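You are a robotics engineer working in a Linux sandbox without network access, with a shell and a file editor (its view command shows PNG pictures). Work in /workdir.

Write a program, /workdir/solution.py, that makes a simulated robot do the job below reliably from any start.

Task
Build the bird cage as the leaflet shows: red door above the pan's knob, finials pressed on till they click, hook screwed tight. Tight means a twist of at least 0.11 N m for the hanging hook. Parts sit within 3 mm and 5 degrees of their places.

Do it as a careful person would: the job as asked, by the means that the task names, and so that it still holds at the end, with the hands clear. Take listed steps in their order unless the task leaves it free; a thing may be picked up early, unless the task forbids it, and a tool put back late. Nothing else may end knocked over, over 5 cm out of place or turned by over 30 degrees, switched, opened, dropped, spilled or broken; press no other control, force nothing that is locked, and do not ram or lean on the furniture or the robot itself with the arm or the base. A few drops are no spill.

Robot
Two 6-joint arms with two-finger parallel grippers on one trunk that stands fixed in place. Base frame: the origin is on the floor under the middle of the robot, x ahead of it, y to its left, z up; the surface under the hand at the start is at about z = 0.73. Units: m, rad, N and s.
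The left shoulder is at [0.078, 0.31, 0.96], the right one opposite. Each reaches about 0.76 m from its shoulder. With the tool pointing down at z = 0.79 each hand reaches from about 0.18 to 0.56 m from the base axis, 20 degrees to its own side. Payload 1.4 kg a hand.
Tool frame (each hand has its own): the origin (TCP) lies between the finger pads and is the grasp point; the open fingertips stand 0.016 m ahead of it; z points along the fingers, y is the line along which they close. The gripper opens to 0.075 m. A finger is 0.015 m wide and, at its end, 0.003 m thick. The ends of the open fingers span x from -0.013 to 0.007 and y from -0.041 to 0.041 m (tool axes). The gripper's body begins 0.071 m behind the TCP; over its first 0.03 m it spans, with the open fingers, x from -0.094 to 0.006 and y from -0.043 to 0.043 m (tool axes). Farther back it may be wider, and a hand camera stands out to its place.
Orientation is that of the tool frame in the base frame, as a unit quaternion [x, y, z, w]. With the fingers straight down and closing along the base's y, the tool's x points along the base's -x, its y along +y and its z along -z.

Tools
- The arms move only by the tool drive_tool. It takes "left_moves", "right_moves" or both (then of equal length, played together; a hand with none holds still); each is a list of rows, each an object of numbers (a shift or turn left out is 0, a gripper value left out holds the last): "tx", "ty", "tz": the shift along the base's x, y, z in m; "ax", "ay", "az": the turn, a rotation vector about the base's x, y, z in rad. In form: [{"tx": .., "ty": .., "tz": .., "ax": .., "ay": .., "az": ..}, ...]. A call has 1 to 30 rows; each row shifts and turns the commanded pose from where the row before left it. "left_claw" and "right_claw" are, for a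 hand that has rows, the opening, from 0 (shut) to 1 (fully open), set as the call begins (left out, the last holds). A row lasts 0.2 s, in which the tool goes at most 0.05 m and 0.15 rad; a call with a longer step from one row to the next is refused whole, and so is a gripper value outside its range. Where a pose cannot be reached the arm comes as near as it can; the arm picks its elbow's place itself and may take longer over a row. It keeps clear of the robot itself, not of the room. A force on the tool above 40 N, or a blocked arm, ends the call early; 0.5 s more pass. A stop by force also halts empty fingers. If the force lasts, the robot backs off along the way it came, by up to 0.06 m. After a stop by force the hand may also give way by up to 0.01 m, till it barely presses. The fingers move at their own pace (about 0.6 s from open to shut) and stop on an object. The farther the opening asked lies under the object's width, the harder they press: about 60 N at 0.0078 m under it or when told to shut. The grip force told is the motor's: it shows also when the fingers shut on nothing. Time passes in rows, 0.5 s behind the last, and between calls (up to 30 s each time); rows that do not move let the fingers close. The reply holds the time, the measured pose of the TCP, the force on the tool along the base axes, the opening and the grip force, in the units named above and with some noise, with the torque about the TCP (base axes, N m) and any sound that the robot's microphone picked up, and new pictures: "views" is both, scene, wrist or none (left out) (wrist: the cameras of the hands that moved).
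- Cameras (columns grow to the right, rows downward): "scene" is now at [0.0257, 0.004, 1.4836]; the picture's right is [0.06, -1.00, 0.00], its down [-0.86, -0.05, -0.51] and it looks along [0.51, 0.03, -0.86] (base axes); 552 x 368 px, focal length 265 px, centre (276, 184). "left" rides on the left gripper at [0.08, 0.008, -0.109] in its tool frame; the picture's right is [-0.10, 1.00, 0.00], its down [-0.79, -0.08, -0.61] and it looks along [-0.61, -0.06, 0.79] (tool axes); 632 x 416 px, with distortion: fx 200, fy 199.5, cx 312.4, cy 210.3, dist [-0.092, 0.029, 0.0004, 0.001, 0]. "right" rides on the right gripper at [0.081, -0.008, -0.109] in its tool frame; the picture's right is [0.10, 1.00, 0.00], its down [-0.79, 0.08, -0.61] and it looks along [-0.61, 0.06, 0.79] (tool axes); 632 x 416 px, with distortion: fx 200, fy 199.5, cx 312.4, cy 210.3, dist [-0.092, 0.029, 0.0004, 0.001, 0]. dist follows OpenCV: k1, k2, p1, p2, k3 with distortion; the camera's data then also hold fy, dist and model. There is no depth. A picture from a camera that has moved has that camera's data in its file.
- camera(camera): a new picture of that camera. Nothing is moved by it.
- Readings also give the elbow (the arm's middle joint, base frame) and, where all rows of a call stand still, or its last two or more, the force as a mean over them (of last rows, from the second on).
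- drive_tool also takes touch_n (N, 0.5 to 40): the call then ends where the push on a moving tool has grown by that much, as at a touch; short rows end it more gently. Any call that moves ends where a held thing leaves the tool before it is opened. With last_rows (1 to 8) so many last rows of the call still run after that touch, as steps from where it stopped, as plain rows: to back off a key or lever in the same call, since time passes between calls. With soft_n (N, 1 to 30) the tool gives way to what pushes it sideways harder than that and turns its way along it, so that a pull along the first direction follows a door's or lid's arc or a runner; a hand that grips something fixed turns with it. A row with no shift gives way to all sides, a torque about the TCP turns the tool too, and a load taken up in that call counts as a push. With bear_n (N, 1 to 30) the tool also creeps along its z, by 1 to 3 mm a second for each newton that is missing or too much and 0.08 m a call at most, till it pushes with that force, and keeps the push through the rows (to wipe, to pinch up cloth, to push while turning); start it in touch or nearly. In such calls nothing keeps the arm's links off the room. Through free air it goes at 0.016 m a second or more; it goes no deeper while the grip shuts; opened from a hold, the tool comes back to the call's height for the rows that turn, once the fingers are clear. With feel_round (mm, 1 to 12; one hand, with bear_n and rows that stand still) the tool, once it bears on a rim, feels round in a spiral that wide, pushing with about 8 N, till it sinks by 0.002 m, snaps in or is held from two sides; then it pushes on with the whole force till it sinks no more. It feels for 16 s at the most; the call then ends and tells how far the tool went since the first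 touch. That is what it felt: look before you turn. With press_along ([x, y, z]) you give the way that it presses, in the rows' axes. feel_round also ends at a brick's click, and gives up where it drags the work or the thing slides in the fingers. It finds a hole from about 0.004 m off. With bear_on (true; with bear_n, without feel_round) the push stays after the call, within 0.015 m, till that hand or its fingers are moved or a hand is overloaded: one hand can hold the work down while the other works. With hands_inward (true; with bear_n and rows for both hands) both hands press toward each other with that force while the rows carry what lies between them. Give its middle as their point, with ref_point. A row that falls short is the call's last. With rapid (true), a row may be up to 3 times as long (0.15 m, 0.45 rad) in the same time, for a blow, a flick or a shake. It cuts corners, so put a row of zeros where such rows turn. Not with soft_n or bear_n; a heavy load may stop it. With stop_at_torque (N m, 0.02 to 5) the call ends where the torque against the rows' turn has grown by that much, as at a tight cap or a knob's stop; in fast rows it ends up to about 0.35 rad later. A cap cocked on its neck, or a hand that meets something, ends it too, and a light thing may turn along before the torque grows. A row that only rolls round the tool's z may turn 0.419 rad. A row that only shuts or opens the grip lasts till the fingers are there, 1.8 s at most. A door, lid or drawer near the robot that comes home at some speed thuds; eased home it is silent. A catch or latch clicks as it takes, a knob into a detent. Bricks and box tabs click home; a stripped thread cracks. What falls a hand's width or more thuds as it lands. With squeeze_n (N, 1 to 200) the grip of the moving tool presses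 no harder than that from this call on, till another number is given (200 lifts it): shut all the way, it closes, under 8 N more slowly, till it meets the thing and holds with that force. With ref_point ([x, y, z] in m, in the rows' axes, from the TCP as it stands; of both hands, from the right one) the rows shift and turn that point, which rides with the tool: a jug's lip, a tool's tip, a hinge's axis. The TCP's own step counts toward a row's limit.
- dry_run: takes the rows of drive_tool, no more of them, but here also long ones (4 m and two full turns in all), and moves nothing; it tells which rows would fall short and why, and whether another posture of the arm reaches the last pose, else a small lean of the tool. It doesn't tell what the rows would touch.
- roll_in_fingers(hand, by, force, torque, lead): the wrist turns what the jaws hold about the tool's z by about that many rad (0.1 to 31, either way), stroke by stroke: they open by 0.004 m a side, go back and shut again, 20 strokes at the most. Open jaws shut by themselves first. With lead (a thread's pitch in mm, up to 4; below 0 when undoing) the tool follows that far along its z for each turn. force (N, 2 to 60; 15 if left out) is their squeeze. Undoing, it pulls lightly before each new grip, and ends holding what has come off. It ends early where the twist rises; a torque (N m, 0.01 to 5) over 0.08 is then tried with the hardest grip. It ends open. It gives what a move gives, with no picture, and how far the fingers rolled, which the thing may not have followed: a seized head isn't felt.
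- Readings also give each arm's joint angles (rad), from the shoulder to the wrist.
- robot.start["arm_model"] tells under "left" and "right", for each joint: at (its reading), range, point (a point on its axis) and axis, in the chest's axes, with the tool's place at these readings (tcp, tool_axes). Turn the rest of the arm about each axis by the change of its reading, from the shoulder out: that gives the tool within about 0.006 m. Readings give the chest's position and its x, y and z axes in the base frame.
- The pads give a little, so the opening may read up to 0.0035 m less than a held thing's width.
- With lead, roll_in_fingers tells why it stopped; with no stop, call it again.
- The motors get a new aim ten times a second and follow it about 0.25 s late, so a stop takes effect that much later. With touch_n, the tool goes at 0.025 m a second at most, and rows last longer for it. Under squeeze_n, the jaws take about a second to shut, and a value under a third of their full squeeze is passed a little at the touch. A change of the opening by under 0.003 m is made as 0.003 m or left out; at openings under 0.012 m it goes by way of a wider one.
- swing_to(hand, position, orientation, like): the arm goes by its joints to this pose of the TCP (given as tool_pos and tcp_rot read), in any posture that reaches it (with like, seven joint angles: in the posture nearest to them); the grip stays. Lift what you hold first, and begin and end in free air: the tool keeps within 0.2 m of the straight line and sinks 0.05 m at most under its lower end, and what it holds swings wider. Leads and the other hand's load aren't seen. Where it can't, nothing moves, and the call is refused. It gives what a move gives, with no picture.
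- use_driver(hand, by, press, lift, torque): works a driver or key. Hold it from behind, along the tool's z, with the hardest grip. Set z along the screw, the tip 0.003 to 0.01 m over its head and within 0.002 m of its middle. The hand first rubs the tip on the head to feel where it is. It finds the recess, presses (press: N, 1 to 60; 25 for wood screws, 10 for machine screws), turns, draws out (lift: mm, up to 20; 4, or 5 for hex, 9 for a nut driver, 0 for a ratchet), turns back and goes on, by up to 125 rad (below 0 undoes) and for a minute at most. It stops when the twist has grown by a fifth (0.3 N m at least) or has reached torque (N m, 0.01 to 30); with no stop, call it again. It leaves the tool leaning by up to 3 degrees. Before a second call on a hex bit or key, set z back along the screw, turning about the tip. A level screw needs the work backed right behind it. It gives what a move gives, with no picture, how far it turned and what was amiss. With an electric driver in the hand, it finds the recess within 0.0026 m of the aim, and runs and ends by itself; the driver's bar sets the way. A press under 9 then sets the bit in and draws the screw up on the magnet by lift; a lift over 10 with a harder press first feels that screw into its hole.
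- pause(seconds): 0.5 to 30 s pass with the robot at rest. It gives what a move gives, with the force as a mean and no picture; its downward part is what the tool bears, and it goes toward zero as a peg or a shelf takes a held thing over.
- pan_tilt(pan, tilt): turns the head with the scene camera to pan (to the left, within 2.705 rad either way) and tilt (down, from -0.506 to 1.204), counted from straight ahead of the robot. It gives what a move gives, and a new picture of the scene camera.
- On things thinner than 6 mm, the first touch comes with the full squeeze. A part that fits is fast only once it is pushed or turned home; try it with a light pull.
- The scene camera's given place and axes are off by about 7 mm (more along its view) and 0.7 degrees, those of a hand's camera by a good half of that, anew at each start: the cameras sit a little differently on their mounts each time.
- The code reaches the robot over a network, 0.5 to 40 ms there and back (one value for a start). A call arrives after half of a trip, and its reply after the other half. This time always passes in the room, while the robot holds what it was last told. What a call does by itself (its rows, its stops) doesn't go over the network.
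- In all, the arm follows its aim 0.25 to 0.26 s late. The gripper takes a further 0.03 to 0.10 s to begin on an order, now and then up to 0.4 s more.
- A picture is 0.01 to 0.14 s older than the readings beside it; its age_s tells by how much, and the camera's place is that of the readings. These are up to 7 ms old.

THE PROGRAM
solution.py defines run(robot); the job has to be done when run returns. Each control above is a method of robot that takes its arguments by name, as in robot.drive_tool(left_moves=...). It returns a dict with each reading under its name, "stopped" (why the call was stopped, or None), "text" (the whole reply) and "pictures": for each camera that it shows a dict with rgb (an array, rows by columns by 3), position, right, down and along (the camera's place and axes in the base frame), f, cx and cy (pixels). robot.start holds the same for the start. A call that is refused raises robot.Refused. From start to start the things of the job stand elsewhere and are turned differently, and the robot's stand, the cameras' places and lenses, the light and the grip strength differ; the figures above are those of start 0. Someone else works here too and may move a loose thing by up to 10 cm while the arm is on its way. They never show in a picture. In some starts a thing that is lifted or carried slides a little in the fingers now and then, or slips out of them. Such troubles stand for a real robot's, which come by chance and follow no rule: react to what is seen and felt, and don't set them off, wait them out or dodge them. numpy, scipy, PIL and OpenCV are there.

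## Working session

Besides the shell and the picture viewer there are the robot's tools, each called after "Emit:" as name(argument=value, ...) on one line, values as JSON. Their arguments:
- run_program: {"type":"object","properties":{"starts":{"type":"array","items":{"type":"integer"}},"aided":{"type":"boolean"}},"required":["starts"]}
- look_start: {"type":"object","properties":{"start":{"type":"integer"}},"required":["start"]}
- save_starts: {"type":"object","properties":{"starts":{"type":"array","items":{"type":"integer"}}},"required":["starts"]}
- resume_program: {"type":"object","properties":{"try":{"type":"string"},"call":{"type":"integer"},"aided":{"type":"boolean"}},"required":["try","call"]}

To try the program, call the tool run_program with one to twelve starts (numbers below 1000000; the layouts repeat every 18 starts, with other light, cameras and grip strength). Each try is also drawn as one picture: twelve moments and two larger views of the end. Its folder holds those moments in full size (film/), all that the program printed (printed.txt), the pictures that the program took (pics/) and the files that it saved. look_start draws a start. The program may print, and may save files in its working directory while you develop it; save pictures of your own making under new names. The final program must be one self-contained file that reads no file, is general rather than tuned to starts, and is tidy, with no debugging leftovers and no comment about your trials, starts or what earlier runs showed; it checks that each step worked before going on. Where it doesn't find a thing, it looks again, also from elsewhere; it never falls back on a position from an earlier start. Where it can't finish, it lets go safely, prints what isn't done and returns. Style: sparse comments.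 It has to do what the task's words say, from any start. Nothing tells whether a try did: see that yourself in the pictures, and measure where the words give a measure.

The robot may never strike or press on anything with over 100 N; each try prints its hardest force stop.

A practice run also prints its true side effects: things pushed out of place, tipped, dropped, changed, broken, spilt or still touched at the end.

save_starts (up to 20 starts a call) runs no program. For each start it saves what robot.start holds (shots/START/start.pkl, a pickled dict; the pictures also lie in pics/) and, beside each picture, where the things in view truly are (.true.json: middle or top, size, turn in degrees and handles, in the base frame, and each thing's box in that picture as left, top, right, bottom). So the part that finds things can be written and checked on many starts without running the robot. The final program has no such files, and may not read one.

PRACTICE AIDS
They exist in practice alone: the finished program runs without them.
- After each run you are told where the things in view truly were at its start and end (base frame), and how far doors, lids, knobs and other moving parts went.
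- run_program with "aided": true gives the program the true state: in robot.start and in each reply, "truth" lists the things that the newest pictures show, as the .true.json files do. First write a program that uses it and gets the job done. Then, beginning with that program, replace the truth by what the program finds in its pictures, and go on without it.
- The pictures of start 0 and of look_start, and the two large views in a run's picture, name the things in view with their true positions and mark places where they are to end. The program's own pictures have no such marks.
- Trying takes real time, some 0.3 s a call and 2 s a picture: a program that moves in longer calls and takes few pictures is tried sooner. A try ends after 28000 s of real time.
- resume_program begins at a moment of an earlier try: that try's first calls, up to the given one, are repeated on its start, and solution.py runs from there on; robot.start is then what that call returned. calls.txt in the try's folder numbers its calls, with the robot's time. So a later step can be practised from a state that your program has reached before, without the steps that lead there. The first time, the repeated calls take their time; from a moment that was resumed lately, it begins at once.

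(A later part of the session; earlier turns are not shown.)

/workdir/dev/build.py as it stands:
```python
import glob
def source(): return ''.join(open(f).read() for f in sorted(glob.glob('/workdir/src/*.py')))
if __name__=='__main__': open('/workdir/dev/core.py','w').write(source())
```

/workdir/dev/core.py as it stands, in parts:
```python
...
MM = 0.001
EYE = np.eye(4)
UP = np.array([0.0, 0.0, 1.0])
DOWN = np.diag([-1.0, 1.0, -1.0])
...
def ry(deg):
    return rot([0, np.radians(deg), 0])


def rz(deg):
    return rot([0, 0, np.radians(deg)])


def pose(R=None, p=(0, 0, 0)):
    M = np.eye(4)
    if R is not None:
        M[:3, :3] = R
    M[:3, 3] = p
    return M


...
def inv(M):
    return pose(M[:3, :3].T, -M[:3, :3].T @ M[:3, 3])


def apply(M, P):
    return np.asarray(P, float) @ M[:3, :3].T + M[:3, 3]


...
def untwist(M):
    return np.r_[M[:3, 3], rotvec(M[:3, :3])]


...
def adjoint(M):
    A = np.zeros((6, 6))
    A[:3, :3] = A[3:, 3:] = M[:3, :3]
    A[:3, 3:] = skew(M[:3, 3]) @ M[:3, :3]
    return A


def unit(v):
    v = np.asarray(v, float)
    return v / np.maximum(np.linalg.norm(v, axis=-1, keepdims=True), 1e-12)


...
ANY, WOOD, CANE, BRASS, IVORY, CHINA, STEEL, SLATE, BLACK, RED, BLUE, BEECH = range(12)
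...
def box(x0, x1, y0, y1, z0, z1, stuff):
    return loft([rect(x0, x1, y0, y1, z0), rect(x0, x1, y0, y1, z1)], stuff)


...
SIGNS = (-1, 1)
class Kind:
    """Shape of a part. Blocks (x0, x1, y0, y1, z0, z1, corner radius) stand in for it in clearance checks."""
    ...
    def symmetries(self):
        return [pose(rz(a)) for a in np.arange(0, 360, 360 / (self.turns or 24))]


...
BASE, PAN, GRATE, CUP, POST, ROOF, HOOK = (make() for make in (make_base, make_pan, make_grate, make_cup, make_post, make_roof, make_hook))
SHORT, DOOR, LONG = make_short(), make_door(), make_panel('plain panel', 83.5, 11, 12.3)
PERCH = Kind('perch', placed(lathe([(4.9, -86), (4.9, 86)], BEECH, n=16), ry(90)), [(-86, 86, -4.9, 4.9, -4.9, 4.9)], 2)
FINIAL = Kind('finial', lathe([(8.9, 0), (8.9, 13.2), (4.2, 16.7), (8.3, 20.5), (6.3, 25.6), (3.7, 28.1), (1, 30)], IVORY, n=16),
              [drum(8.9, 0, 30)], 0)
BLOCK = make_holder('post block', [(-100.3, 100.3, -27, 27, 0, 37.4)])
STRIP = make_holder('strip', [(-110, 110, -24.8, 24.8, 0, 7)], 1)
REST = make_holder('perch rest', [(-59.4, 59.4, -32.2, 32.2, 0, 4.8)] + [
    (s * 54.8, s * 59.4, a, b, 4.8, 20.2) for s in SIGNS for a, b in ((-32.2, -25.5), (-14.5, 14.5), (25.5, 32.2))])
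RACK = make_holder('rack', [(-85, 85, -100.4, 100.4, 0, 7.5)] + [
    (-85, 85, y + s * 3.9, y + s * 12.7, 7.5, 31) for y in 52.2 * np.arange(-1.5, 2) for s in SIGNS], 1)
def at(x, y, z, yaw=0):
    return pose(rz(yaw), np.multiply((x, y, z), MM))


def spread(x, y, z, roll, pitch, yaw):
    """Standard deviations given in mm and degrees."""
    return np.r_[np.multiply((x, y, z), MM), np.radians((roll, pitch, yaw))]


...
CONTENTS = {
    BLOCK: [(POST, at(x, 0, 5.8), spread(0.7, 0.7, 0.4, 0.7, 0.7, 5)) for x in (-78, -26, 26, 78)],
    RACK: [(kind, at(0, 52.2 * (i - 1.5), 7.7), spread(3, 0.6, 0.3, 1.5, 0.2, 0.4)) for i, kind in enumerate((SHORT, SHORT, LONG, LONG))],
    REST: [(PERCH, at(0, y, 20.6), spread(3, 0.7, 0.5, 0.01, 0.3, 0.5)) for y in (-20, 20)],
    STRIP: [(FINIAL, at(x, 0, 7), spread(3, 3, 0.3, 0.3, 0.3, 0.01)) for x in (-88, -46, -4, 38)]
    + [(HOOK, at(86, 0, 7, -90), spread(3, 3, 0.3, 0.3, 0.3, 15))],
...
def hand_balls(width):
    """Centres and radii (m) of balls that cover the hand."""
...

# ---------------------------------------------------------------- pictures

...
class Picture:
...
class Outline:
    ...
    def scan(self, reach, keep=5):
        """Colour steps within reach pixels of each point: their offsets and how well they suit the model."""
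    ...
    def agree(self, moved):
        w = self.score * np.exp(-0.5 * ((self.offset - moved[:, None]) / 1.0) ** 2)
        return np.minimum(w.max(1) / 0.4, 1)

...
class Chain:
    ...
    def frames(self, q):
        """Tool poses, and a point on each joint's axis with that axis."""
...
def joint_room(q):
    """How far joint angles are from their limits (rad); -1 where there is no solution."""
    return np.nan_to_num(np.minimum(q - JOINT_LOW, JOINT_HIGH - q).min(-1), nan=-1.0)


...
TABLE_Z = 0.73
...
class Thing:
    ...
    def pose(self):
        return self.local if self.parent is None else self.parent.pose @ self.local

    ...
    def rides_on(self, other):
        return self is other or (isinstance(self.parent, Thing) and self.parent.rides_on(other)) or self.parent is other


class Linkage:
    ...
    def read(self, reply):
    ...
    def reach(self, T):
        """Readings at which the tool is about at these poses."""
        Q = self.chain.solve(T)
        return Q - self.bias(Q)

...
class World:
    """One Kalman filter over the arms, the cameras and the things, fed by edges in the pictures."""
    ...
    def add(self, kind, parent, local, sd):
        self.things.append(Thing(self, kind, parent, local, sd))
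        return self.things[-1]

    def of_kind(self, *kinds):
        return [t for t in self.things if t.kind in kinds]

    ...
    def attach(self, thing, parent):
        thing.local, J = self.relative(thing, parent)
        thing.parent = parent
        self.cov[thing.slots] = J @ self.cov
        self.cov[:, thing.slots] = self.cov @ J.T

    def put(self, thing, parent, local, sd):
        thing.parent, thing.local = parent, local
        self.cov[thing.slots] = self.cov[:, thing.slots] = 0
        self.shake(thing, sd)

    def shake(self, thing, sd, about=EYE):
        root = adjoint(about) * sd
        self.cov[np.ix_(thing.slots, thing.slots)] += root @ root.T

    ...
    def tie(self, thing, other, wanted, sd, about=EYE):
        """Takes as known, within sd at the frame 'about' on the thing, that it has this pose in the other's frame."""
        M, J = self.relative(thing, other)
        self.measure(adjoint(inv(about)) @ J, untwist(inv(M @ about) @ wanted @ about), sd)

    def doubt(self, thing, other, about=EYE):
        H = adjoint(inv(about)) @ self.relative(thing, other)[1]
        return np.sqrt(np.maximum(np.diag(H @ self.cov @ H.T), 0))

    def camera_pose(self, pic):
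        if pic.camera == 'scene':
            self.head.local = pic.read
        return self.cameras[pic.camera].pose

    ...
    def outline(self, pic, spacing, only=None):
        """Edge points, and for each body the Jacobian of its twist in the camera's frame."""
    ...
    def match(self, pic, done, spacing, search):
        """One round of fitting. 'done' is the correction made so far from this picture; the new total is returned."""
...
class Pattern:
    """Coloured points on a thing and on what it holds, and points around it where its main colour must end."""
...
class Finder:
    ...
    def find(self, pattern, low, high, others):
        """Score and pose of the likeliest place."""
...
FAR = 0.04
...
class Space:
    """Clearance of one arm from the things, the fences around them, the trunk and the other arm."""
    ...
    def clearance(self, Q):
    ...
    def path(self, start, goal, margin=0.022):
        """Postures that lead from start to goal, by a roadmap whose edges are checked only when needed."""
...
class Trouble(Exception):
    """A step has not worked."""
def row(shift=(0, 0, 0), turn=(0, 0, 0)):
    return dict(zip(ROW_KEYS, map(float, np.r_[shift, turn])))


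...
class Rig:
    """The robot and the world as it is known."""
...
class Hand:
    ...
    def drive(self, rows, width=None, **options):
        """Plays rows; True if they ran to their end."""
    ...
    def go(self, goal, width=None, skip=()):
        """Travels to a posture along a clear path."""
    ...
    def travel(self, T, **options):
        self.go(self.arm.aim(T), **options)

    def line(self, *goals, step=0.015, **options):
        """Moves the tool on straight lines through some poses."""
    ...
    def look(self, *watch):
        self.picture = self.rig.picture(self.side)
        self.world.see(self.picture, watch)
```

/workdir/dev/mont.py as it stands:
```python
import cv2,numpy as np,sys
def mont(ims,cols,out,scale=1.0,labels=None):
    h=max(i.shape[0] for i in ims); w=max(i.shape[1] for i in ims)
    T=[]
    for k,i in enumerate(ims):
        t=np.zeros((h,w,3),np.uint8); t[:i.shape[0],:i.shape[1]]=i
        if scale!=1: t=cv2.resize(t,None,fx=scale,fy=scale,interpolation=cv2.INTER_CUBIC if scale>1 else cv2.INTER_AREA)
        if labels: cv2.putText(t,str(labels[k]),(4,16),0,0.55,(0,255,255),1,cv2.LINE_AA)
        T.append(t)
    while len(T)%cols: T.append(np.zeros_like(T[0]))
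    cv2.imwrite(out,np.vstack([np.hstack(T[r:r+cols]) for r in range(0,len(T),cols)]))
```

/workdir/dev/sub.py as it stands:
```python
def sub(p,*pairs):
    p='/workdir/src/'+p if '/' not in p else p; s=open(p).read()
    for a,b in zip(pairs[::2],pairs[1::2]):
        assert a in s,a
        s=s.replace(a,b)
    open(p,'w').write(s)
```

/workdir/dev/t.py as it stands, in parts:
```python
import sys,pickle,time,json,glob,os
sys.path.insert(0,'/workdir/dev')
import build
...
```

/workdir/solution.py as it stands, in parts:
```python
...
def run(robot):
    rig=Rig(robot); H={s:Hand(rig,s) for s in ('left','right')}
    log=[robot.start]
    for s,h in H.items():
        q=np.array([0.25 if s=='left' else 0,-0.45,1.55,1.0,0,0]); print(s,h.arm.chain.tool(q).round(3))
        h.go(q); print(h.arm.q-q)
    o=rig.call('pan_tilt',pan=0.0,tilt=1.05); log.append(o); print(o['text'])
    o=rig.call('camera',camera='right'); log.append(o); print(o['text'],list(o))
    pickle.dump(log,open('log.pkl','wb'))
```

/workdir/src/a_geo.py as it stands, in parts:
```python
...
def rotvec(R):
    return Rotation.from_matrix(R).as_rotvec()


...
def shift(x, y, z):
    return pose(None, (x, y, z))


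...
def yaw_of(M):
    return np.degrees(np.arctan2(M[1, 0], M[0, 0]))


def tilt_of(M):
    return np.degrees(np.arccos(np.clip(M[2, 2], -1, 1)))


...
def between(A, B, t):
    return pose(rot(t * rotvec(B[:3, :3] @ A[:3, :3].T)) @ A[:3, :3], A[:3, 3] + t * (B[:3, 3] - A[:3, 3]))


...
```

```bash
cd /workdir && cat > src/i_grip.py <<'E'


# ---------------------------------------------------------------- ways to hold each part

class Grips:
    """Tool poses in a part's frame. Sizes in mm: the fingertips go 'depth' below the spot between the pads."""

    def __init__(self, kind, spots, tilts, best_tilt, depth, width, lift, entry, gap=8, squeeze=200, flat=True):
        self.width, self.opening = width * MM, (width + 2 * gap) * MM
        self.lift, self.entry, self.squeeze, self.flat = lift * MM, entry * MM, squeeze, flat
        balls, found = hand_balls(self.opening), []
        for spot, azimuths in spots:
            for azimuth in azimuths:
                for tilt in tilts:
                    s, c = np.sin(np.radians(tilt)), np.cos(np.radians(tilt))
                    bite = (depth - 5.2 * abs(s)) / (c + 0.37 * abs(s))
                    frame = at(*spot, azimuth)
                    G = frame @ pose(ry(-tilt) @ DOWN) @ at(0.37 * bite - 1, 0, bite - 16)
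                    away = unit(UP - G[:3, 2])
                    if all((kind.distance(apply(G, balls[:, :3]) + d * away) - balls[:, 3]).min() > 0.0004 for d in (0, 0.02, 0.04)):
                        found.append((G, frame, away, 0.003 * abs(tilt - best_tilt)))
        self.poses, self.frames, self.aways, self.costs = (np.array(a) for a in zip(*found))


def make_grips():
    around, ends, square = range(0, 360, 15), (0, 180), (0, 90, 180, 270)
    panel = dict(tilts=(15, 25, 35, 45, 55, 65), best_tilt=35, depth=17, width=5.8, lift=42, entry=125.5, gap=9)
    grips = {
        BASE: Grips(BASE, [((90 * s, y, 38), (90, 270)) for s in SIGNS for y in (-40, 0, 40)] + [((0, 71 * s, 38), ends) for s in SIGNS],
                    (0, 15, 30, 45, 55), 30, 9, 25, 0, 0),
        PAN: Grips(PAN, [((x, -72.5, 12), ends) for x in (-45, -30, 30, 45)], (0, 10, 20, 30, 40, 50), 20, 8, 5.5, 45, 0, gap=7),
        GRATE: Grips(GRATE, [((40 * s, 0, 12.5), around) for s in SIGNS], (0, 15, 30, 45), 20, 5, 41.4, 45, 10.6, gap=7, flat=False),
        CUP: Grips(CUP, [((0, 0, 27), around)], (0, 15, 30, 45), 25, 12, 36, 45, 9, gap=7, squeeze=14, flat=False),
        POST: Grips(POST, [((0, 0, z), square) for z in (130, 150)], (20, 30, 40, 50, 60), 45, 16, 21.4, 48, 31.5, gap=7),
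        PERCH: Grips(PERCH, [((x, 0, 0), ends) for x in (-20, 0, 20)], (0, 10, 20, 30, 40), 15, 7.5, 9.8, 40, 52, gap=7),
        ROOF: Grips(ROOF, [((0, 0, 42), around)], (0, 15, 30, 45), 25, 8, 27.8, 45, 21.5, flat=False),
        FINIAL: Grips(FINIAL, [((0, 0, 9), around)], (10, 20, 30, 40, 50), 30, 6, 17.8, 35, 13.5, gap=7, flat=False),
        HOOK: Grips(HOOK, [((0, 0, 9), np.arange(22.5, 360, 45))], (0, 15, 30, 40, 50), 30, 6, 23.5, 35, 11, gap=7),
    }
    for kind in (SHORT, LONG, DOOR):
        grips[kind] = Grips(kind, [((x, 0, 132), ends) for x in (-30, 0, 30)], **panel)
    return grips


def moved(T, offset):
    T = np.array(T)
    T[..., :3, 3] += offset
    return T


class Choice:
    """One hand, one grip and one of the equivalent seats."""

    def __init__(self, hand, grips, index, seat, score):
        self.hand, self.grips, self.seat, self.score = hand, grips, seat, score
        self.pose, self.frame, self.away = grips.poses[index], grips.frames[index], grips.aways[index]


def choose(hand, thing, grips, sources, targets, allowed=True, enough=20):
    """The best grip for carrying a part through some poses.

    'sources' are the poses of the part where it is taken, from its resting place on. 'targets' lists
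    (seat, poses) in the same way for every place it may go to, from the final pose outward."""
    def postures(poses):
        T = np.array([X @ grips.poses for X in poses])
        away = grips.aways @ poses[0][:3, :3].T
        return hand.arm.reach(np.r_[T, [moved(T[0], d * away) for d in (0.02, 0.05)]])

    space = Space(hand.world, hand.arm, grips.opening, [thing], np.zeros((0, 3)), alone=True)
    taking = postures(sources) if sources else None
    leaving = [postures(poses) for _, poses in targets]
    room = np.array([joint_room(Q).min(0) for Q in leaving])
    if sources:
        room = np.minimum(room, joint_room(taking).min(0))
    rough = np.where((room > 0.03) & allowed, np.minimum(room, 0.25) - grips.costs, -np.inf)
    found, gaps = [], {}
    for target, index in zip(*np.unravel_index(np.argsort(-rough, axis=None), rough.shape)):
        if len(found) >= enough or not np.isfinite(rough[target, index]):
            break
        if index not in gaps:
            gaps[index] = space.clearance(taking[:, index]).min() if sources else FAR
        if gaps[index] > 0.0008:
            both = np.array([gaps[index], space.clearance(leaving[target][:, index]).min()])
            if both.min() > 0.0008:
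                score = rough[target, index] + 0.15 * np.log(np.minimum(both, 0.012) / 0.012).sum()
                found.append(Choice(hand, grips, index, targets[target][0], score))
    return max(found, key=lambda c: c.score, default=None)
E
cat > src/j_work.py <<'E'


# ---------------------------------------------------------------- looking, taking and placing

PARKED = {'left': np.array([0.2, -0.45, 1.55, 1.0, 0, 0]), 'right': np.array([0, -0.45, 1.55, 1.0, 0, 0])}
KIT = (ROOF, BASE, GRATE, PAN, BLOCK, RACK, REST, STRIP, CUP, CUP)
TABLE_AREA = np.array([(0.18, -0.66), (0.78, 0.66)])


def fence(*blocks):
    return Kind('fence', box(0, 1, 0, 1, 0, 1, ANY), np.array(blocks) / MM, 1)


def extent(things):
    corners = np.concatenate([apply(t.pose, t.kind.points) for t in things])
    return corners.min(0), corners.max(0)


class Worker:
    def __init__(self, robot):
        self.rig = Rig(robot)
        self.world = self.rig.world
        self.hands = {side: Hand(self.rig, side) for side in ('left', 'right')}
        self.grips, self.patterns = make_grips(), {}
        self.votes = {}

    def one(self, kind):
        return self.world.of_kind(kind)[0]

    def park(self, hand):
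        if np.abs(hand.arm.q - PARKED[hand.side]).max() > 0.1:
            hand.go(PARKED[hand.side])

    def other(self, hand):
        return self.hands['left' if hand.side == 'right' else 'right']

    # ---- survey

    def pattern(self, kind):
        if kind not in self.patterns:
            self.patterns[kind] = Pattern(kind)
        return self.patterns[kind]

    def missing(self):
        return [kind for k, kind in enumerate(KIT) if len(self.world.of_kind(kind)) <= KIT[:k].count(kind)]

    def discover(self, pic):
        """Adds the things of the kit that this picture shows clearly."""
        world, finder = self.world, Finder(self.world, pic)
        for kind in self.missing():
            low, high = TABLE_AREA.copy()
            if kind is CUP and len(world.of_kind(BASE, ROOF)) == 2:
                high[0] = extent(world.of_kind(BASE, ROOF))[1][0] + 0.02
            score, X = finder.find(self.pattern(kind), low, high, world.things)[:2]
            if score > 0.66:
                camera = world.cameras[pic.camera]
                seen = inv(camera.pose) @ X
                thing = world.add(kind, world.table, inv(world.table.pose) @ X, spread(30, 30, 0.2, 0.1, 0.1, 6 * (kind.turns > 0)))
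                world.tie(thing, camera, seen, spread(3, 3, 3, 2, 2, 2))
                for member, M, sd in CONTENTS.get(kind, ()):
                    world.add(member, thing, M, sd)
        world.see(pic)
        self.tell_apart(pic)

    def tell_apart(self, pic):
        """Weighs which way the base and the panels face, and which panel is which."""
        for thing in self.world.of_kind(BASE, SHORT, LONG, DOOR):
            if thing.seated or isinstance(thing.parent, Linkage):
                continue
            if thing not in self.votes:
                forms = [(BASE, 0), (BASE, 180)] if thing.kind is BASE else [(SHORT, 0), (SHORT, 180), (LONG, 0), (DOOR, 0)]
                self.votes[thing] = dict.fromkeys(forms, 0.0), 0
            votes, turned = self.votes[thing]
            local = thing.local
            for kind, yaw in votes:
                thing.kind, thing.local = kind, local @ pose(rz(yaw - turned))
                o = self.world.outline(pic, 2, [thing])
                if len(o.uv):
                    o.scan(3)
                    votes[kind, yaw] += (o.agree(np.zeros(len(o.uv))) - 0.4).sum()
            thing.local = local
            thing.kind, yaw = max(votes, key=votes.get)
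            self.world.reframe(thing, pose(rz(yaw - turned)))
            self.votes[thing] = votes, yaw

    def viewpoints(self, hand, target, distances=(0.28, 0.22, 0.35), turn=0):
        """Postures from which the hand's camera has a point in clear view, the best first."""
        mount, found = self.world.cameras[hand.side].local, []
        heading = np.degrees(np.arctan2(*(target - hand.arm.chain.foot)[1::-1])) + turn
        for k, distance in enumerate(distances):
            for swing in range(-60, 61, 20):
                for slope in (35, 50, 65):
                    for below in (12, 22, 32):
                        sight = rz(heading + swing) @ ry(slope) @ (1, 0, 0)
                        R = rz(heading + swing) @ ry(slope + 37.7 - below - 90) @ DOWN
                        found.append((abs(swing) / 60 + abs(slope - 50) / 30 + abs(below - 18) / 30 + k / 2,
                                      pose(R, target - distance * sight - R @ mount[:3, 3])))
        Q = hand.arm.reach(np.array([T for _, T in sorted(found, key=lambda f: f[0])]))
        Q = Q[joint_room(Q) > 0.08][:60]
        return Q[Space(self.world, hand.arm, hand.arm.width).clearance(Q) >= FAR] if len(Q) else Q

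    def view(self, hand, target, **options):
        Q = self.viewpoints(hand, np.asarray(target, float), **options)
        if not len(Q):
            raise Trouble(f'the {hand.side} hand cannot look there')
        hand.go(Q[0])

    def scene_picture(self, pan=0.0, tilt=1.05):
        return Picture('scene', self.rig.call('pan_tilt', pan=pan, tilt=tilt)['pictures']['scene'])

    def survey(self):
        for hand in self.hands.values():
            self.park(hand)
        self.discover(self.scene_picture())
        for rounds, (x, y, azimuth, tilt) in enumerate(((0.34, 0.27, 5, 5), (0.34, 0.1, -30, 5), (0.3, 0.38, 15, 0), (0.44, 0.3, 0, 15))):
            if rounds > 1 and not self.missing():
                break
            for hand in self.hands.values():
                s = -hand.arm.chain.sign
                hand.travel(pose(rz(s * azimuth) @ ry(-tilt) @ DOWN, (x, s * y, TABLE_Z + (0.28 if s > 0 else 0.23))))
                hand.look()
                self.discover(hand.picture)
                if rounds:
                    self.park(hand)
            if self.missing():
                self.discover(self.scene_picture(0.35 * (-1) ** rounds, 0.95 + 0.05 * rounds))
        if self.missing():
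            raise Trouble('not found: ' + ', '.join(kind.name for kind in self.missing()))
        self.set_fences()

    def set_fences(self):
        """Nothing is known of the room beyond the kit, so the arms keep within its outline."""
        low, high = extent(self.world.things)
        right = min(low[1] - 0.03, -0.39)
        near, far = extent(self.world.of_kind(BASE, ROOF))
        self.world.fences = [
            fence((0, 1, -1, right, 0, 2)),
            fence((0, 1, high[1] + 0.04, 1, 0, TABLE_Z + 0.17)),
            fence(*[(far[0] + 0.02 + 0.3 * z, 1.2, near[1] - 0.06, far[1], 0, TABLE_Z + z + 0.06) for z in np.arange(0, 0.3, 0.06)]),
            fence((high[0] + 0.15, 1.2, -1, 1, 0, 2))]

    # ---- taking and letting go

    def plan(self, thing, parent, seats, hands=None, entry=None):
        grips = self.grips[thing.kind]
        entry = grips.entry if entry is None else entry
        targets = [(seat @ turn, [moved(parent.pose @ seat @ turn, h * UP) for h in (0, entry / 2, entry + 0.025)])
                   for seat in seats for turn in thing.kind.symmetries()]
        sources = [thing.pose, moved(thing.pose, grips.lift * UP)]
        found = [choose(hand, thing, grips, sources, targets) for hand in hands or self.hands.values()]
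        return max((c for c in found if c), key=lambda c: c.score, default=None)

    def take(self, thing, choice):
        hand, grips, world = choice.hand, choice.grips, self.world
        holder = [thing.parent] if thing.parent in world.things else []

        def tool(back):
            return thing.pose @ moved(choice.pose, back * choice.away)

        hand.travel(tool(0.05), width=grips.opening)
        hand.look(*holder, thing)
        hand.line(tool(0.02))
        hand.look(thing)
        hand.line(tool(0.012), tool(0), step=0.006)
        hand.drive([row()], width=0, squeeze_n=grips.squeeze)
        if not max(grips.width - 0.005, 0.001) < hand.arm.width < grips.width + 0.003:
            raise Trouble(f'missed the {thing.kind.name}')
        world.attach(thing, hand.arm)
        world.shake(thing, spread(0.6, 2, 0.4, 1.5, 0.7, 3 if grips.flat else 0.7), choice.frame)
        world.tie(thing, hand.arm, inv(choice.pose), spread(99, 0.3, 99, 0.4, 99, 0.3 if grips.flat else 99), choice.frame)
        hand.arm.load = thing.kind.mass

    def lift(self, thing, choice):
        hand = choice.hand
        hand.line(moved(hand.pose, choice.grips.lift * UP), step=0.008)
        hand.look(thing)

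    def let_go(self, thing, choice, parent):
        hand = choice.hand
        self.world.attach(thing, parent)
        hand.drive([row()], width=choice.grips.opening)
        hand.arm.load = 0.0
        self.world.shake(thing, spread(0.7, 0.7, 0.7, 0.7, 0.7, 0.7))

    def withdraw(self, thing, choice):
        hand = choice.hand
        hand.line(moved(hand.pose, 0.045 * thing.pose[:3, :3] @ choice.away), step=0.01)
E
python3 - <<'E'
import sys; sys.path.insert(0,'/workdir/dev')
from sub import sub
sub('e_world.py','''    def put(self''','''    def reframe(self, thing, change):
        """Gives a thing a new frame, such as one turned round, without changing what is known."""
        A = adjoint(inv(change))
        thing.local = thing.local @ change
        self.cov[thing.slots] = A @ self.cov[thing.slots]
        self.cov[:, thing.slots] = self.cov[:, thing.slots] @ A.T

    def put(self''')
E
cat > dev/harness.py <<'E'
"""Development wrapper: tracing, overlays, checkpoints."""
import sys,pickle,time,os,traceback,re
sys.path.insert(0,'/workdir/dev')
import core
from core import *
np.set_printoptions(suppress=True,linewidth=200,precision=1)
S=dict(n=0,pic=0,t0=time.time(),job=None,time=0)
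def log(*a):
    with open('trace.txt','a') as f: print(f"[{S['n']}]",*a,file=f)
core.log=log
def mmdeg(v): return np.r_[v[:3]*1000,np.degrees(v[3:])]
core.mmdeg=mmdeg
def overlay(w,pic):
    raw=pic.raw; im=cv2.resize(raw[:,:,::-1],None,fx=2,fy=2,interpolation=cv2.INTER_CUBIC)
    im=(255*(im/255.)**0.8).astype(np.uint8); o=w.outline(pic,4)
    if len(o.uv):
        o.scan(4); a=o.agree(np.zeros(len(o.uv)))
        for uv,g in zip(o.uv,a): cv2.circle(im,tuple(np.round(((uv+.5)*2-.5)*8).astype(int)),5,(0,255,0) if g>.5 else (255,0,255),-1,cv2.LINE_AA,3)
    return im if pic.camera=='scene' else im[::-1,::-1]
_pi=Picture.__init__
def pi(self,camera,data): _pi(self,camera,data); self.raw=data['rgb']; self.data={k:v for k,v in data.items()}
Picture.__init__=pi
_see=World.see
def see(self,pic,watch=()):
    before={t:t.local for t in self.things}; cam=self.camera_pose(pic)
    os.makedirs('ov',exist_ok=True)
    if S.get('keep'): pickle.dump((Dump.dumps((self,pic.camera,pic.data,watch))),open(f"ov/{S['n']}.pkl",'wb'))
    r=_see(self,pic,watch)
    e=mmdeg(untwist(inv(cam)@self.camera_pose(pic)))
    log('see',pic.camera,'inn %.1f %.2f'%(np.linalg.norm(e[:3]),np.linalg.norm(e[3:])),*[f"{t.kind.name}:{t.fit:.2f}/{t.points} {mmdeg(untwist(inv(before[t])@t.local))}" for t in watch])
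    cv2.imwrite(f"ov/{S['n']}.jpg",overlay(self,pic),[1,88]); return r
World.see=see
_call=Rig.call
def call(self,name,**k):
    S['n']+=1; r=_call(self,name,**k); S['time']=r.get('time_s',S['time'])
    if 'truth' in r: S['truth']=r['truth']
    if name!='camera':
        h='left' if 'left_moves' in k or k.get('hand')=='left' else 'right'
        extra=[l for l in r['text'].split('\n') if not re.match(r'(time_s|left_|right_|chest|head pan|(left|right) joints allow)',l)]
        log(name,h[0],len(k.get(h+'_moves',())),{a:(round(b,2) if isinstance(b,float) else b) for a,b in k.items() if 'moves' not in a and a!='views'} or '','t',S['time'],'F',r.get(h+'_force'),'w %.1f'%(1000*r.get(h+'_gripper_width',0)),*extra)
    return r
Rig.call=call
KINDS={k:v for k,v in vars(core).items() if isinstance(v,Kind)}
class Dump(pickle.Pickler):
    def persistent_id(self,o):
        if isinstance(o,Kind):
            for k,v in KINDS.items():
                if v is o: return k
        if isinstance(o,(Picture,)) or (S['job'] is not None and o is S['job'].rig.robot): return 'none'
    @staticmethod
    def dumps(o):
        import io; f=io.BytesIO(); Dump(f).dump(o); return f.getvalue()
class Load(pickle.Unpickler):
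    def persistent_load(self,p): return KINDS.get(p)
    @staticmethod
    def loads(b):
        import io; return Load(io.BytesIO(b)).load()
def checkpoint(job,tag):
    os.makedirs('ck',exist_ok=True); rep=job.rig.reply; job.rig.reply=None; pat=job.patterns; job.patterns={}
    open(f"ck/{S['n']}.pkl",'wb').write(Dump.dumps((job,S['n'],tag))); job.rig.reply=rep; job.patterns=pat
    log('== checkpoint',tag,'real %.0f'%(time.time()-S['t0']))
core.checkpoint=checkpoint
def begin(robot,resume=None):
    S['keep']=True
    if resume and robot.start.get('time_s',1)>0:
        job,S['n'],tag=Load.loads(open('/workdir/runs/%s/ck/%d.pkl'%resume,'rb').read()); job.rig.robot=robot; job.grips=make_grips()
    else: job=Job(robot)
    S['job']=job; return job
E
cat > src/k_job.py <<'E'


# ---------------------------------------------------------------- the job

class Job(Worker):
    pass
E
cat > dev/tp.py <<'E'
exec(open('/workdir/dev/t.py').read())
t=time.time(); G=make_grips(); print(time.time()-t,{k.name:len(g.poses) for k,g in G.items()})
E
python3 dev/tp.py
```

```text
0.16776561737060547 {'base': 76, 'pan': 48, 'grate': 192, 'cup': 96, 'post': 40, 'perch': 30, 'roof': 96, 'finial': 120, 'hook': 40, 'short panel': 36, 'plain panel': 36, 'door panel': 36}
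```

```bash
cd /workdir && cat > src/k_job.py <<'E'


# ---------------------------------------------------------------- the job

CORNERS = [(x, y) for y in (70, -70) for x in (90, -90)]
PAN_SEAT = at(0, -12.2, 7.2)
SEATS = {
    GRATE: [at(0, 0, 35.2)],
    CUP: [at(40 * s, 0, 42.2) for s in SIGNS],
    POST: [at(x, y, 14.2) for x, y in CORNERS],
    SHORT: [at(90 * s, 0, 45.8, 90 * s) for s in SIGNS],
    PERCH: [at(0, 28 * s, 137.1) for s in (1, -1)],
    LONG: [at(0, 70, 45.8)],
    DOOR: [at(0, -70, 45.8)],
    ROOF: [at(0, 0, 185.6)],
    FINIAL: [at(x, y, 193.8) for x, y in CORNERS],
    HOOK: [at(0, 0, 232.4)],
}


def level(M):
    return pose(rz(yaw_of(M)), (M[0, 3], M[1, 3], 0))


class Job(Worker):
    def room_for(self, kind, poses, skip):
        """Least distance between a part at these poses and the other things."""
        P = np.concatenate([apply(X, kind.points) for X in poses])
        P = P[P[:, 2] < TABLE_Z + 0.06][::2]
        obstacles = [(t.kind, t.pose) for t in self.world.things if t not in skip] + [(k, EYE) for k in self.world.fences]
        gap = FAR
        for other, M in obstacles:
            local = apply(inv(M), P)
            local = local[np.maximum(other.low - local, local - other.high).max(1) < gap]
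            gap = min(gap, other.distance(local).min(initial=FAR))
        return gap

    def ease_of_work(self, B):
        """How far the joints stay from their limits while the cage is built at B."""
        left, right = (self.hands[side].arm for side in ('left', 'right'))

        def room(arm, kind, seats, heading=None):
            grips = self.grips[kind]
            G = grips.poses if heading is None else grips.poses[grips.frames[:, 0, 0] * heading > 0.5]
            T = np.array([B @ seat @ G for seat in seats])
            return np.minimum(*(joint_room(arm.reach(moved(T, h * UP))) for h in (0, grips.entry + 0.025))).max()

        rooms = [room(left, POST, [seat]) for seat in SEATS[POST]] + [room(left, k, SEATS[k]) for k in (LONG, DOOR)]
        rooms += [room(right, FINIAL, [seat]) for seat in SEATS[FINIAL]] + [room(right, k, SEATS[k]) for k in (ROOF, HOOK)]
        rooms += [max(min(room(left, SHORT, [a], 1), room(right, SHORT, [b], -1)) for a, b in (SEATS[SHORT], SEATS[SHORT][::-1]))]
        return min(rooms) + 0.3 * np.mean(np.minimum(rooms, 0.4))

    def slide_base(self, route):
        """Grips a wall of the base and slides it over the table through some poses. False if no hand can."""
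        base, world = self.one(BASE), self.world
        grips = self.grips[BASE]
        poses = [between(a, b, t) for a, b in zip([base.pose] + route, route) for t in (0.5, 1)]
        found = [choose(hand, base, grips, [base.pose], [(None, poses[::-1])]) for hand in self.hands.values()]
        choice = max((c for c in found if c), key=lambda c: c.score, default=None)
        if choice is None:
            return False
        hand = choice.hand
        self.park(self.other(hand))
        self.take(base, choice)
        hand.arm.load = 0.0
        held = inv(base.pose) @ hand.pose
        done = hand.line(*(X @ held for X in poses), step=0.008)
        world.put(base, world.table, level(inv(world.table.pose) @ base.pose), spread(3, 3, 0.2, 0.1, 0.1, 2))
        hand.drive([row()], width=grips.opening)
        hand.look(base)
        self.withdraw(base, choice)
        hand.look(base)
        log('slid', done, mmdeg(untwist(inv(route[-1]) @ base.pose)))
        return True

    def bring_base_near(self):
        base = self.one(BASE)
        skip = [t for t in self.world.things if t.rides_on(base)]
        here, options = base.pose, []
        for x in np.arange(0.36, 0.5, 0.02):
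            for y in np.arange(-0.08, 0.13, 0.02):
                for turn in (-15, 0, 15, 30):
                    B = pose(rz(turn - 90), (x, y, here[2, 3]))
                    if apply(B, BASE.mesh.corners)[:, 0].min() > self.front and self.room_for(BASE, [B], skip) > 0.015:
                        options.append((self.ease_of_work(B), B))
        options.sort(key=lambda o: -o[0])
        log('work poses', [(round(e, 2), B[:2, 3].round(2).tolist(), round(yaw_of(B))) for e, B in options[:4]])
        for _, B in options:
            for share in (0, 0.4, 0.7, 1):
                route = [pose(here[:3, :3], here[:3, 3] + (share * (B[0, 3] - here[0, 3]), 0, 0))] * (share > 0) + [B]
                poses = [between(a, b, t) for a, b in zip([here] + route, route) for t in np.linspace(0.15, 1, 6)]
                if self.room_for(BASE, poses, skip) > 0.006 and self.slide_base(route):
                    return
        raise Trouble('the base cannot be brought within reach')

    def fit_pan(self):
        base, pan, world = self.one(BASE), self.one(PAN), self.world
        grips = self.grips[PAN]

        def drawn(out, up):
            return base.pose @ at(0, -out, up) @ PAN_SEAT

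        targets = [(PAN_SEAT, [drawn(34, 1), drawn(95, 2), drawn(158, 3), drawn(158, 30)])]
        found = [choose(hand, pan, grips, [pan.pose, moved(pan.pose, grips.lift * UP)], targets) for hand in self.hands.values()]
        choice = max((c for c in found if c), key=lambda c: c.score, default=None)
        hand = choice.hand
        log('pan', hand.side, choice.score, choice.pose.round(2).tolist())
        self.park(self.other(hand))
        self.take(pan, choice)
        self.lift(pan, choice)
        hand.travel(drawn(158, 30) @ inv(pan.local))
        hand.look(pan, base)
        for out in (152, 146):
            hand.line(drawn(out, 3) @ inv(pan.local))
            hand.look(pan, base)
            log('pan off', mmdeg(untwist(inv(drawn(out, 3)) @ pan.pose)), mmdeg(world.doubt(pan, base)))
        for out in (110, 34):
            hand.line(drawn(out, 2 if out > 100 else 1) @ inv(pan.local), step=0.005, touch_n=6)
            hand.look(pan, base)
            log('pan off', mmdeg(untwist(inv(drawn(out, 0)) @ pan.pose)))
        self.let_go(pan, choice, base)
        self.withdraw(pan, choice)
        hand.look(base, pan)

    def push_pan(self):
        base, pan, world = self.one(BASE), self.one(PAN), self.world
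        poke = Grips(PAN, [((0, -106, 9), range(0, 360, 30))], (0, 15, 30, 45), 15, 6, 0, 0, 0, gap=0)
        found = [choose(hand, pan, poke, [pan.pose], [(None, [base.pose @ at(0, 10, 0) @ PAN_SEAT])]) for hand in self.hands.values()]
        choice = max((c for c in found if c), key=lambda c: c.score, default=None)
        hand = choice.hand
        self.park(self.other(hand))
        hand.travel(pan.pose @ moved(choice.pose, 0.04 * choice.away), width=0)
        hand.look(base, pan)
        hand.line(pan.pose @ choice.pose, step=0.008)
        start = hand.pose
        gap = PAN.distance(apply(inv(pan.pose) @ hand.pose, hand_balls(0)[:, :3])).min()
        way = gap + (inv(pan.pose) @ base.pose @ PAN_SEAT)[1, 3] + 0.004
        done = hand.line(moved(hand.pose, way * base.pose[:3, 1]), step=0.004, touch_n=6)
        log('push', gap, way, done, (hand.pose - start)[:3, 3] * 1000)
        world.shake(base, spread(2, 3, 0, 0, 0, 1))
        world.put(pan, base, PAN_SEAT, spread(2, 3, 0.3, 0.2, 0.2, 0.7))
        hand.line(moved(hand.pose, -0.01 * base.pose[:3, 1]), moved(hand.pose, 0.05 * UP - 0.025 * base.pose[:3, 1]))
        hand.look(base, pan)
        log('pan off', mmdeg(untwist(inv(PAN_SEAT) @ pan.local)), mmdeg(world.doubt(pan, base)))
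        pan.seated = base.seated = True

    def off_seat(self, thing, seat):
        """Shift and turn of a part from its seat, in the axes of the base."""
        M = inv(self.one(BASE).pose) @ thing.pose
        return np.r_[M[:3, 3] - seat[:3, 3], rotvec(M[:3, :3] @ seat[:3, :3].T)]

    def fit(self, thing, seat):
        base, world = self.one(BASE), self.world
        choice = self.plan(thing, base, [seat])
        hand, seat, entry = choice.hand, choice.seat, choice.grips.entry
        log('fit', thing.kind.name, hand.side, round(choice.score, 2), 'tilt %.0f' % (180 - tilt_of(choice.pose)), choice.frame[:3, 3] * 1000)
        self.park(self.other(hand))
        self.take(thing, choice)
        self.lift(thing, choice)

        def tool(height):
            return base.pose @ shift(0, 0, height) @ seat @ inv(thing.local)

        hand.travel(tool(entry + 0.025))
        hand.look(thing, base)
        hand.line(tool(entry + 0.005))
        hand.look(thing, base)
        checkpoint(self, 'hover')
        for attempt in range(4):
            log('hover', mmdeg(self.off_seat(thing, seat)), mmdeg(world.doubt(thing, base)))
            hand.line(tool(entry + 0.003), tool(-0.002), step=0.004, touch_n=4)
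            hand.look(thing, base)
            off = self.off_seat(thing, seat)
            log('down', mmdeg(off))
            if off[2] > entry - 0.003:
                hand.drive([row()] * 3, bear_n=8, feel_round=4, press_along=[0, 0, -1])
                hand.look(thing, base)
                off = self.off_seat(thing, seat)
                log('felt', mmdeg(off))
            if off[2] < 0.002:
                break
            hand.line(moved(hand.pose, (entry + 0.006 - off[2]) * UP))
            hand.look(thing, base)
        self.let_go(thing, choice, base)
        self.withdraw(thing, choice)
        hand.look(base, thing)
        log('seated', mmdeg(self.off_seat(thing, seat)), mmdeg(world.doubt(thing, base)))
        thing.seated = True

    def fit_all(self, kind):
        for seat in SEATS[kind]:
            yield lambda seat=seat: self.fit(min((t for t in self.world.of_kind(kind) if not t.seated), key=lambda t: abs(t.pose[1, 3])), seat)

    def steps(self):
        yield self.survey
        yield self.fit_pan
        yield self.push_pan
        yield self.bring_base_near
        for kind in (GRATE, CUP, POST):
            yield from self.fit_all(kind)
E
python3 - <<'E'
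import sys; sys.path.insert(0,'/workdir/dev')
from sub import sub
sub('j_work.py','''        right = min(low[1]''','''        self.front = low[0] + 0.01
        right = min(low[1]''')
sub('i_grip.py',"    space = Space(hand.world, hand.arm, grips.opening, [thing], np.zeros((0, 3)), alone=True)","    skip = [t for t in hand.world.things if t.rides_on(thing)]\n    space = Space(hand.world, hand.arm, grips.opening, skip, np.zeros((0, 3)), alone=True)")
E
cat > solution.py <<'E'
import sys
sys.path.insert(0,'/workdir/dev')
from harness import *
CFG=eval(open('/workdir/dev/cfg.txt').read())
def run(robot):
    job=begin(robot,CFG.get('resume'))
    try:
        for k,step in enumerate(job.steps()):
            if k<getattr(job,'k',0): continue
            if k>=CFG.get('stop',99): break
            step(); job.k=k+1; checkpoint(job,f'step {k} done')
    except Exception:
        log(traceback.format_exc()); print(traceback.format_exc()[-400:])
E
echo "dict(stop=4)" > dev/cfg.txt; python3 dev/build.py
cat > dev/ov.py <<'E'
import sys,glob,cv2; sys.path.insert(0,'/workdir/dev')
from mont import mont
d=sorted(glob.glob(f'/workdir/runs/{sys.argv[1]}*'))[0]; idx=eval(sys.argv[2]); cols=int(sys.argv[3]); sc=float(sys.argv[4]); c=eval(sys.argv[5]) if len(sys.argv)>5 else (0,900,0,1300)
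idx=[i for i in idx if glob.glob(f'{d}/ov/{i}.jpg')]
mont([cv2.imread(f'{d}/ov/{i}.jpg')[c[0]:c[1],c[2]:c[3]] for i in idx],cols,'/workdir/v/a.png',sc,idx)
E
```

```text
(no output)
```

Emit:
run_program(starts=[22], aided=true)

```text
start 22: the program ran to its end; ended at 82 s after 46 calls; force stops 0; side effects: cage base is still touched; picture: runs/008_start22/film.png
truly, at the start (base frame, m): cage base middle [0.544, 0.032, 0.753], turned -90.0 degrees; sliding pan middle [0.356, 0.019, 0.739], turned -1.0 degrees; floor grate middle [0.343, -0.203, 0.739], turned 78.0 degrees; feed cup middle [0.492, -0.453, 0.745], turned 63.0 degrees; feed cup middle [0.326, -0.435, 0.745], turned -89.0 degrees; grooved post middle [0.32, 0.407, 0.832], turned -98.0 degrees; grooved post middle [0.313, 0.356, 0.832], turned -98.0 degrees; grooved post middle [0.306, 0.304, 0.832], turned -98.0 degrees; grooved post middle [0.3, 0.253, 0.832], turned -98.0 degrees; door panel middle [0.574, 0.471, 0.807], turned -1.0 degrees; plain long panel middle [0.573, 0.419, 0.807], turned -1.0 degrees; short panel middle [0.572, 0.373, 0.807], turned -1.0 degrees; short panel middle [0.571, 0.321, 0.807], turned -1.0 degrees; perch middle [0.588, 0.231, 0.751], turned -113.0 degrees; perch middle [0.572, 0.194, 0.751], turned -113.0 degrees; cage roof middle [0.546, -0.223, 0.759], turned -81.0 degrees
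truly, at the end (base frame, m): cage base middle [0.544, 0.032, 0.753], turned -90.0 degrees; sliding pan middle [0.519, 0.031, 0.747], turned -90.0 degrees; floor grate middle [0.343, -0.203, 0.739], turned 78.0 degrees; feed cup middle [0.492, -0.453, 0.745], turned 63.0 degrees; feed cup middle [0.326, -0.435, 0.745], turned -89.0 degrees; grooved post middle [0.313, 0.356, 0.832], turned -98.0 degrees; grooved post middle [0.306, 0.304, 0.832], turned -98.0 degrees; grooved post middle [0.3, 0.253, 0.832], turned -98.0 degrees; door panel middle [0.574, 0.471, 0.807], turned -1.0 degrees; plain long panel middle [0.573, 0.419, 0.807], turned -1.0 degrees; short panel middle [0.572, 0.373, 0.807], turned -1.0 degrees; short panel middle [0.571, 0.321, 0.807], turned -1.0 degrees; perch middle [0.588, 0.231, 0.751], turned -113.0 degrees; perch middle [0.572, 0.194, 0.751], turned -113.0 degrees; cage roof middle [0.546, -0.223, 0.759], turned -81.0 degrees; finial middle [0.395, -0.381, 0.753], turned -89.0 degrees
_near
    if self.room_for(BASE, poses, skip) > 0.006 and self.slide_base(route):
                                                    ~~~~~~~~~~~~~~~^^^^^^^
  File "/workdir/dev/core.py", line 1628, in slide_base
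    self.take(base, choice)
    ~~~~~~~~~^^^^^^^^^^^^^^
  File "/workdir/dev/core.py", line 1544, in take
    raise Trouble(f'missed the {thing.kind.name}')
core.Trouble: missed the base
```

```bash
cd /workdir && wc -l src/*.py | tail -12; cut -c1-230 runs/008_start22/trace.txt | head -80; python3 dev/ov.py 008 "[7,10,19,24,31,33,40,44]" 3 .5
```

```text
  169 src/a_geo.py
  186 src/b_parts.py
  238 src/c_view.py
   81 src/d_arm.py
  267 src/e_world.py
  135 src/f_find.py
   98 src/g_plan.py
  114 src/h_hand.py
   88 src/i_grip.py
  188 src/j_work.py
  200 src/k_job.py
 1764 total
[1] drive_tool l 12  t 3.1 F [-0.1, -0.6, -0.6] w 75.0
[2] drive_tool r 11  t 5.9 F [0.5, -0.5, 0.8] w 75.0
[3] pan_tilt r 0 {'pan': 0.0, 'tilt': 1.05} t 6.9 F [-0.4, 0.2, -0.1] w 75.0
[3] see scene inn 1.3 0.27
[4] drive_tool l 11  t 16.9 F [-0.6, 0.2, -0.5] w 75.0
[5] see left inn 5.8 2.05
[5] see left inn 0.2 0.09
[6] drive_tool r 11  t 20.4 F [0.2, -0.3, -1.1] w 75.0
[7] see right inn 16.4 3.03
[7] see right inn 0.6 0.07
[8] drive_tool l 8  t 23.2 F [-0.9, 0.2, -1.0] w 75.0
[9] see left inn 1.9 0.38
[9] see left inn 0.8 0.05
[10] drive_tool l 13  t 27.0 F [-0.8, 0.4, 0.9] w 75.0
[11] drive_tool r 8  t 29.1 F [-0.4, -0.2, -1.0] w 75.0
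[12] see right inn 7.1 0.80
[12] see right inn 0.6 0.05
[13] drive_tool r 12  t 32.8 F [-0.9, -0.5, -0.3] w 75.0
[13] == checkpoint step 0 done real 30
[13] pan left 0.060751740723686304 [[-0.94, 0.0, 0.34, -0.05], [0.0, 1.0, 0.0, -0.07], [-0.34, 0.0, -0.94, 0.02], [0.0, 0.0, 0.0, 1.0]]
[14] drive_tool l 21 {'left_claw': 0.26} t 37.7 F [-0.1, -0.5, 0.0] w 19.5
[15] see left inn 3.6 0.46 pan:0.63/196 [ 0.3 -0.5  0.1  0.  -0.  -0. ]
[16] drive_tool l 3  t 39.1 F [-0.2, 0.2, 0.0] w 19.5
[17] see left inn 0.9 0.17 pan:0.68/222 [-0.3  0.   0.   0.  -0.   0. ]
[18] drive_tool l 6  t 41.0 F [0.6, -0.5, 0.2] w 19.5
[19] drive_tool l 1 {'squeeze_n': 200, 'left_claw': 0.0} t 42.0 F [-0.8, -0.3, 0.4] w 4.4
[20] drive_tool l 7  t 43.9 F [0.6, -0.5, -0.5] w 4.4
[21] see left inn 0.6 0.07 pan:0.75/210 [-0.7  0.3  0.3  0.1 -0.5  0.1]
[22] drive_tool l 23  t 49.9 F [-0.3, 0.9, -1.1] w 4.4
[23] see left inn 1.3 0.51 pan:0.74/208 [-0.3  0.1 -0.5 -0.   0.4  0. ] base:0.90/211 [ 0.4  0.5 -0.   0.  -0.  -0.1]
[24] drive_tool l 4  t 51.4 F [0.6, 0.8, -0.5] w 4.4
[25] see left inn 0.3 0.12 pan:0.74/213 [-0.1  0.  -0.2 -0.1  0.1 -0. ] base:0.91/178 [ 0.2  0.2 -0.   0.  -0.  -0. ]
[25] pan off [-0.8 -2.2 -0.6 -0.1  0.1 -0.2] [0.5 0.6 0.5 0.2 0.2 0.2]
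[26] drive_tool l 2  t 52.6 F [-0.3, -0.4, -1.2] w 4.4
[27] see left inn 0.4 0.05 pan:0.73/212 [-0.1 -0.  -0.1 -0.1  0.  -0. ] base:0.89/193 [ 0.   0.1 -0.   0.   0.  -0. ]
[27] pan off [-0.9 -0.1 -0.3 -0.1 -0.2  0.1] [0.5 0.6 0.4 0.2 0.2 0.2]
[28] drive_tool l 9 {'touch_n': 6} t 55.1 F [-0.7, 0.4, -1.0] w 4.4
[29] see left inn 0.4 0.08 pan:0.63/139 [-0.   0.  -0.1 -0.   0.  -0. ] base:0.81/267 [ 0.1  0.1 -0.   0.  -0.  -0. ]
[29] pan off [-0.3  0.7  3.4 -0.1 -0.1  0.1]
[30] drive_tool l 17 {'touch_n': 6} t 59.2 F [-0.9, 0.9, -0.7] w 4.4
[31] see left inn 1.0 0.15 pan:0.49/122 [ 0.  -0.  -0.1 -0.   0.  -0. ] base:0.85/355 [ 0.2  0.2  0.  -0.  -0.  -0. ]
[31] pan off [ 0.4 -0.3  2.2 -0.   0.2  0. ]
[32] drive_tool l 1 {'left_claw': 0.26} t 60.4 F [0.2, 0.2, 0.6] w 19.5
[33] drive_tool l 6  t 62.1 F [-0.4, -0.5, -0.1] w 19.5
[34] see left inn 0.9 0.07 base:0.90/423 [-0.2 -0.2  0.   0.  -0.   0. ] pan:0.68/171 [ 0.1  0.6  0.1  0.  -0.1 -0.2]
[34] == checkpoint step 1 done real 64
[35] drive_tool l 4 {'left_claw': 0.0} t 63.8 F [0.1, 1.1, 0.5] w 0.0
[36] see left inn 1.2 0.28 base:0.85/373 [-0.  -0.1  0.  -0.  -0.   0. ] pan:0.65/282 [ 0.3  0.   0.1 -0.   0.1  0.1]
[37] drive_tool l 7  t 66.0 F [-0.3, 0.3, -0.1] w 0.0
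[38] drive_tool l 14 {'touch_n': 6} t 69.4 F [-1.3, -1.3, 1.4] w 0.0
[38] push 0.010731256625163874 0.04843693447060618 True [44.6 -1.3  1.9]
[39] drive_tool l 6  t 71.1 F [0.2, -0.4, 0.1] w 0.0
[40] see left inn 0.8 0.09 base:0.81/362 [ 0.3 -0.4  0.  -0.  -0.  -0.1] pan:0.70/198 [1.1 0.4 0.3 0.  0.  0.2]
[40] pan off [1.1 0.4 0.3 0.  0.  0.2] [0.6 0.5 0.3 0.2 0.2 0.3]
[40] == checkpoint step 2 done real 72
[40] work poses [(np.float64(0.68), [0.36, 0.0], -90), (np.float64(0.67), [0.38, 0.0], -90), (np.float64(0.65), [0.4, 0.08], -75), (np.float64(0.61), [0.44, 0.06], -75)]
[41] drive_tool l 18 {'left_claw': 0.55} t 77.1 F [-0.7, -0.9, 0.1] w 41.4
[42] see left inn 1.4 0.39 base:0.90/414 [-0.6 -0.   0.  -0.  -0.   0. ]
[43] drive_tool l 4  t 78.8 F [-1.2, -1.0, 0.1] w 41.4
[44] see left inn 0.3 0.07 base:0.80/428 [-0.2 -0.1 -0.  -0.  -0.  -0. ]
[45] drive_tool l 5  t 80.6 F [0.6, 0.0, -0.5] w 41.4
[46] drive_tool l 1 {'squeeze_n': 200, 'left_claw': 0.0} t 81.5 F [-2.5, 0.8, -0.8] w 32.5
[46] Traceback (most recent call last):
  File "solution.py", line 11, in run
    step(); job.k=k+1; checkpoint(job,f'step {k} done')
    ~~~~^^
  File "/workdir/dev/core.py", line 1656, in bring_base_near
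    if self.room_for(BASE, poses, skip) > 0.006 and self.slide_base(route):
                                                    ~~~~~~~~~~~~~~~^^^^^^^
  File "/workdir/dev/core.py", line 1628, in slide_base
    self.take(base, choice)
    ~~~~~~~~~^^^^^^^^^^^^^^
  File "/workdir/dev/core.py", line 1544, in take
    raise Trouble(f'missed the {thing.kind.name}')
core.Trouble: missed the base
```

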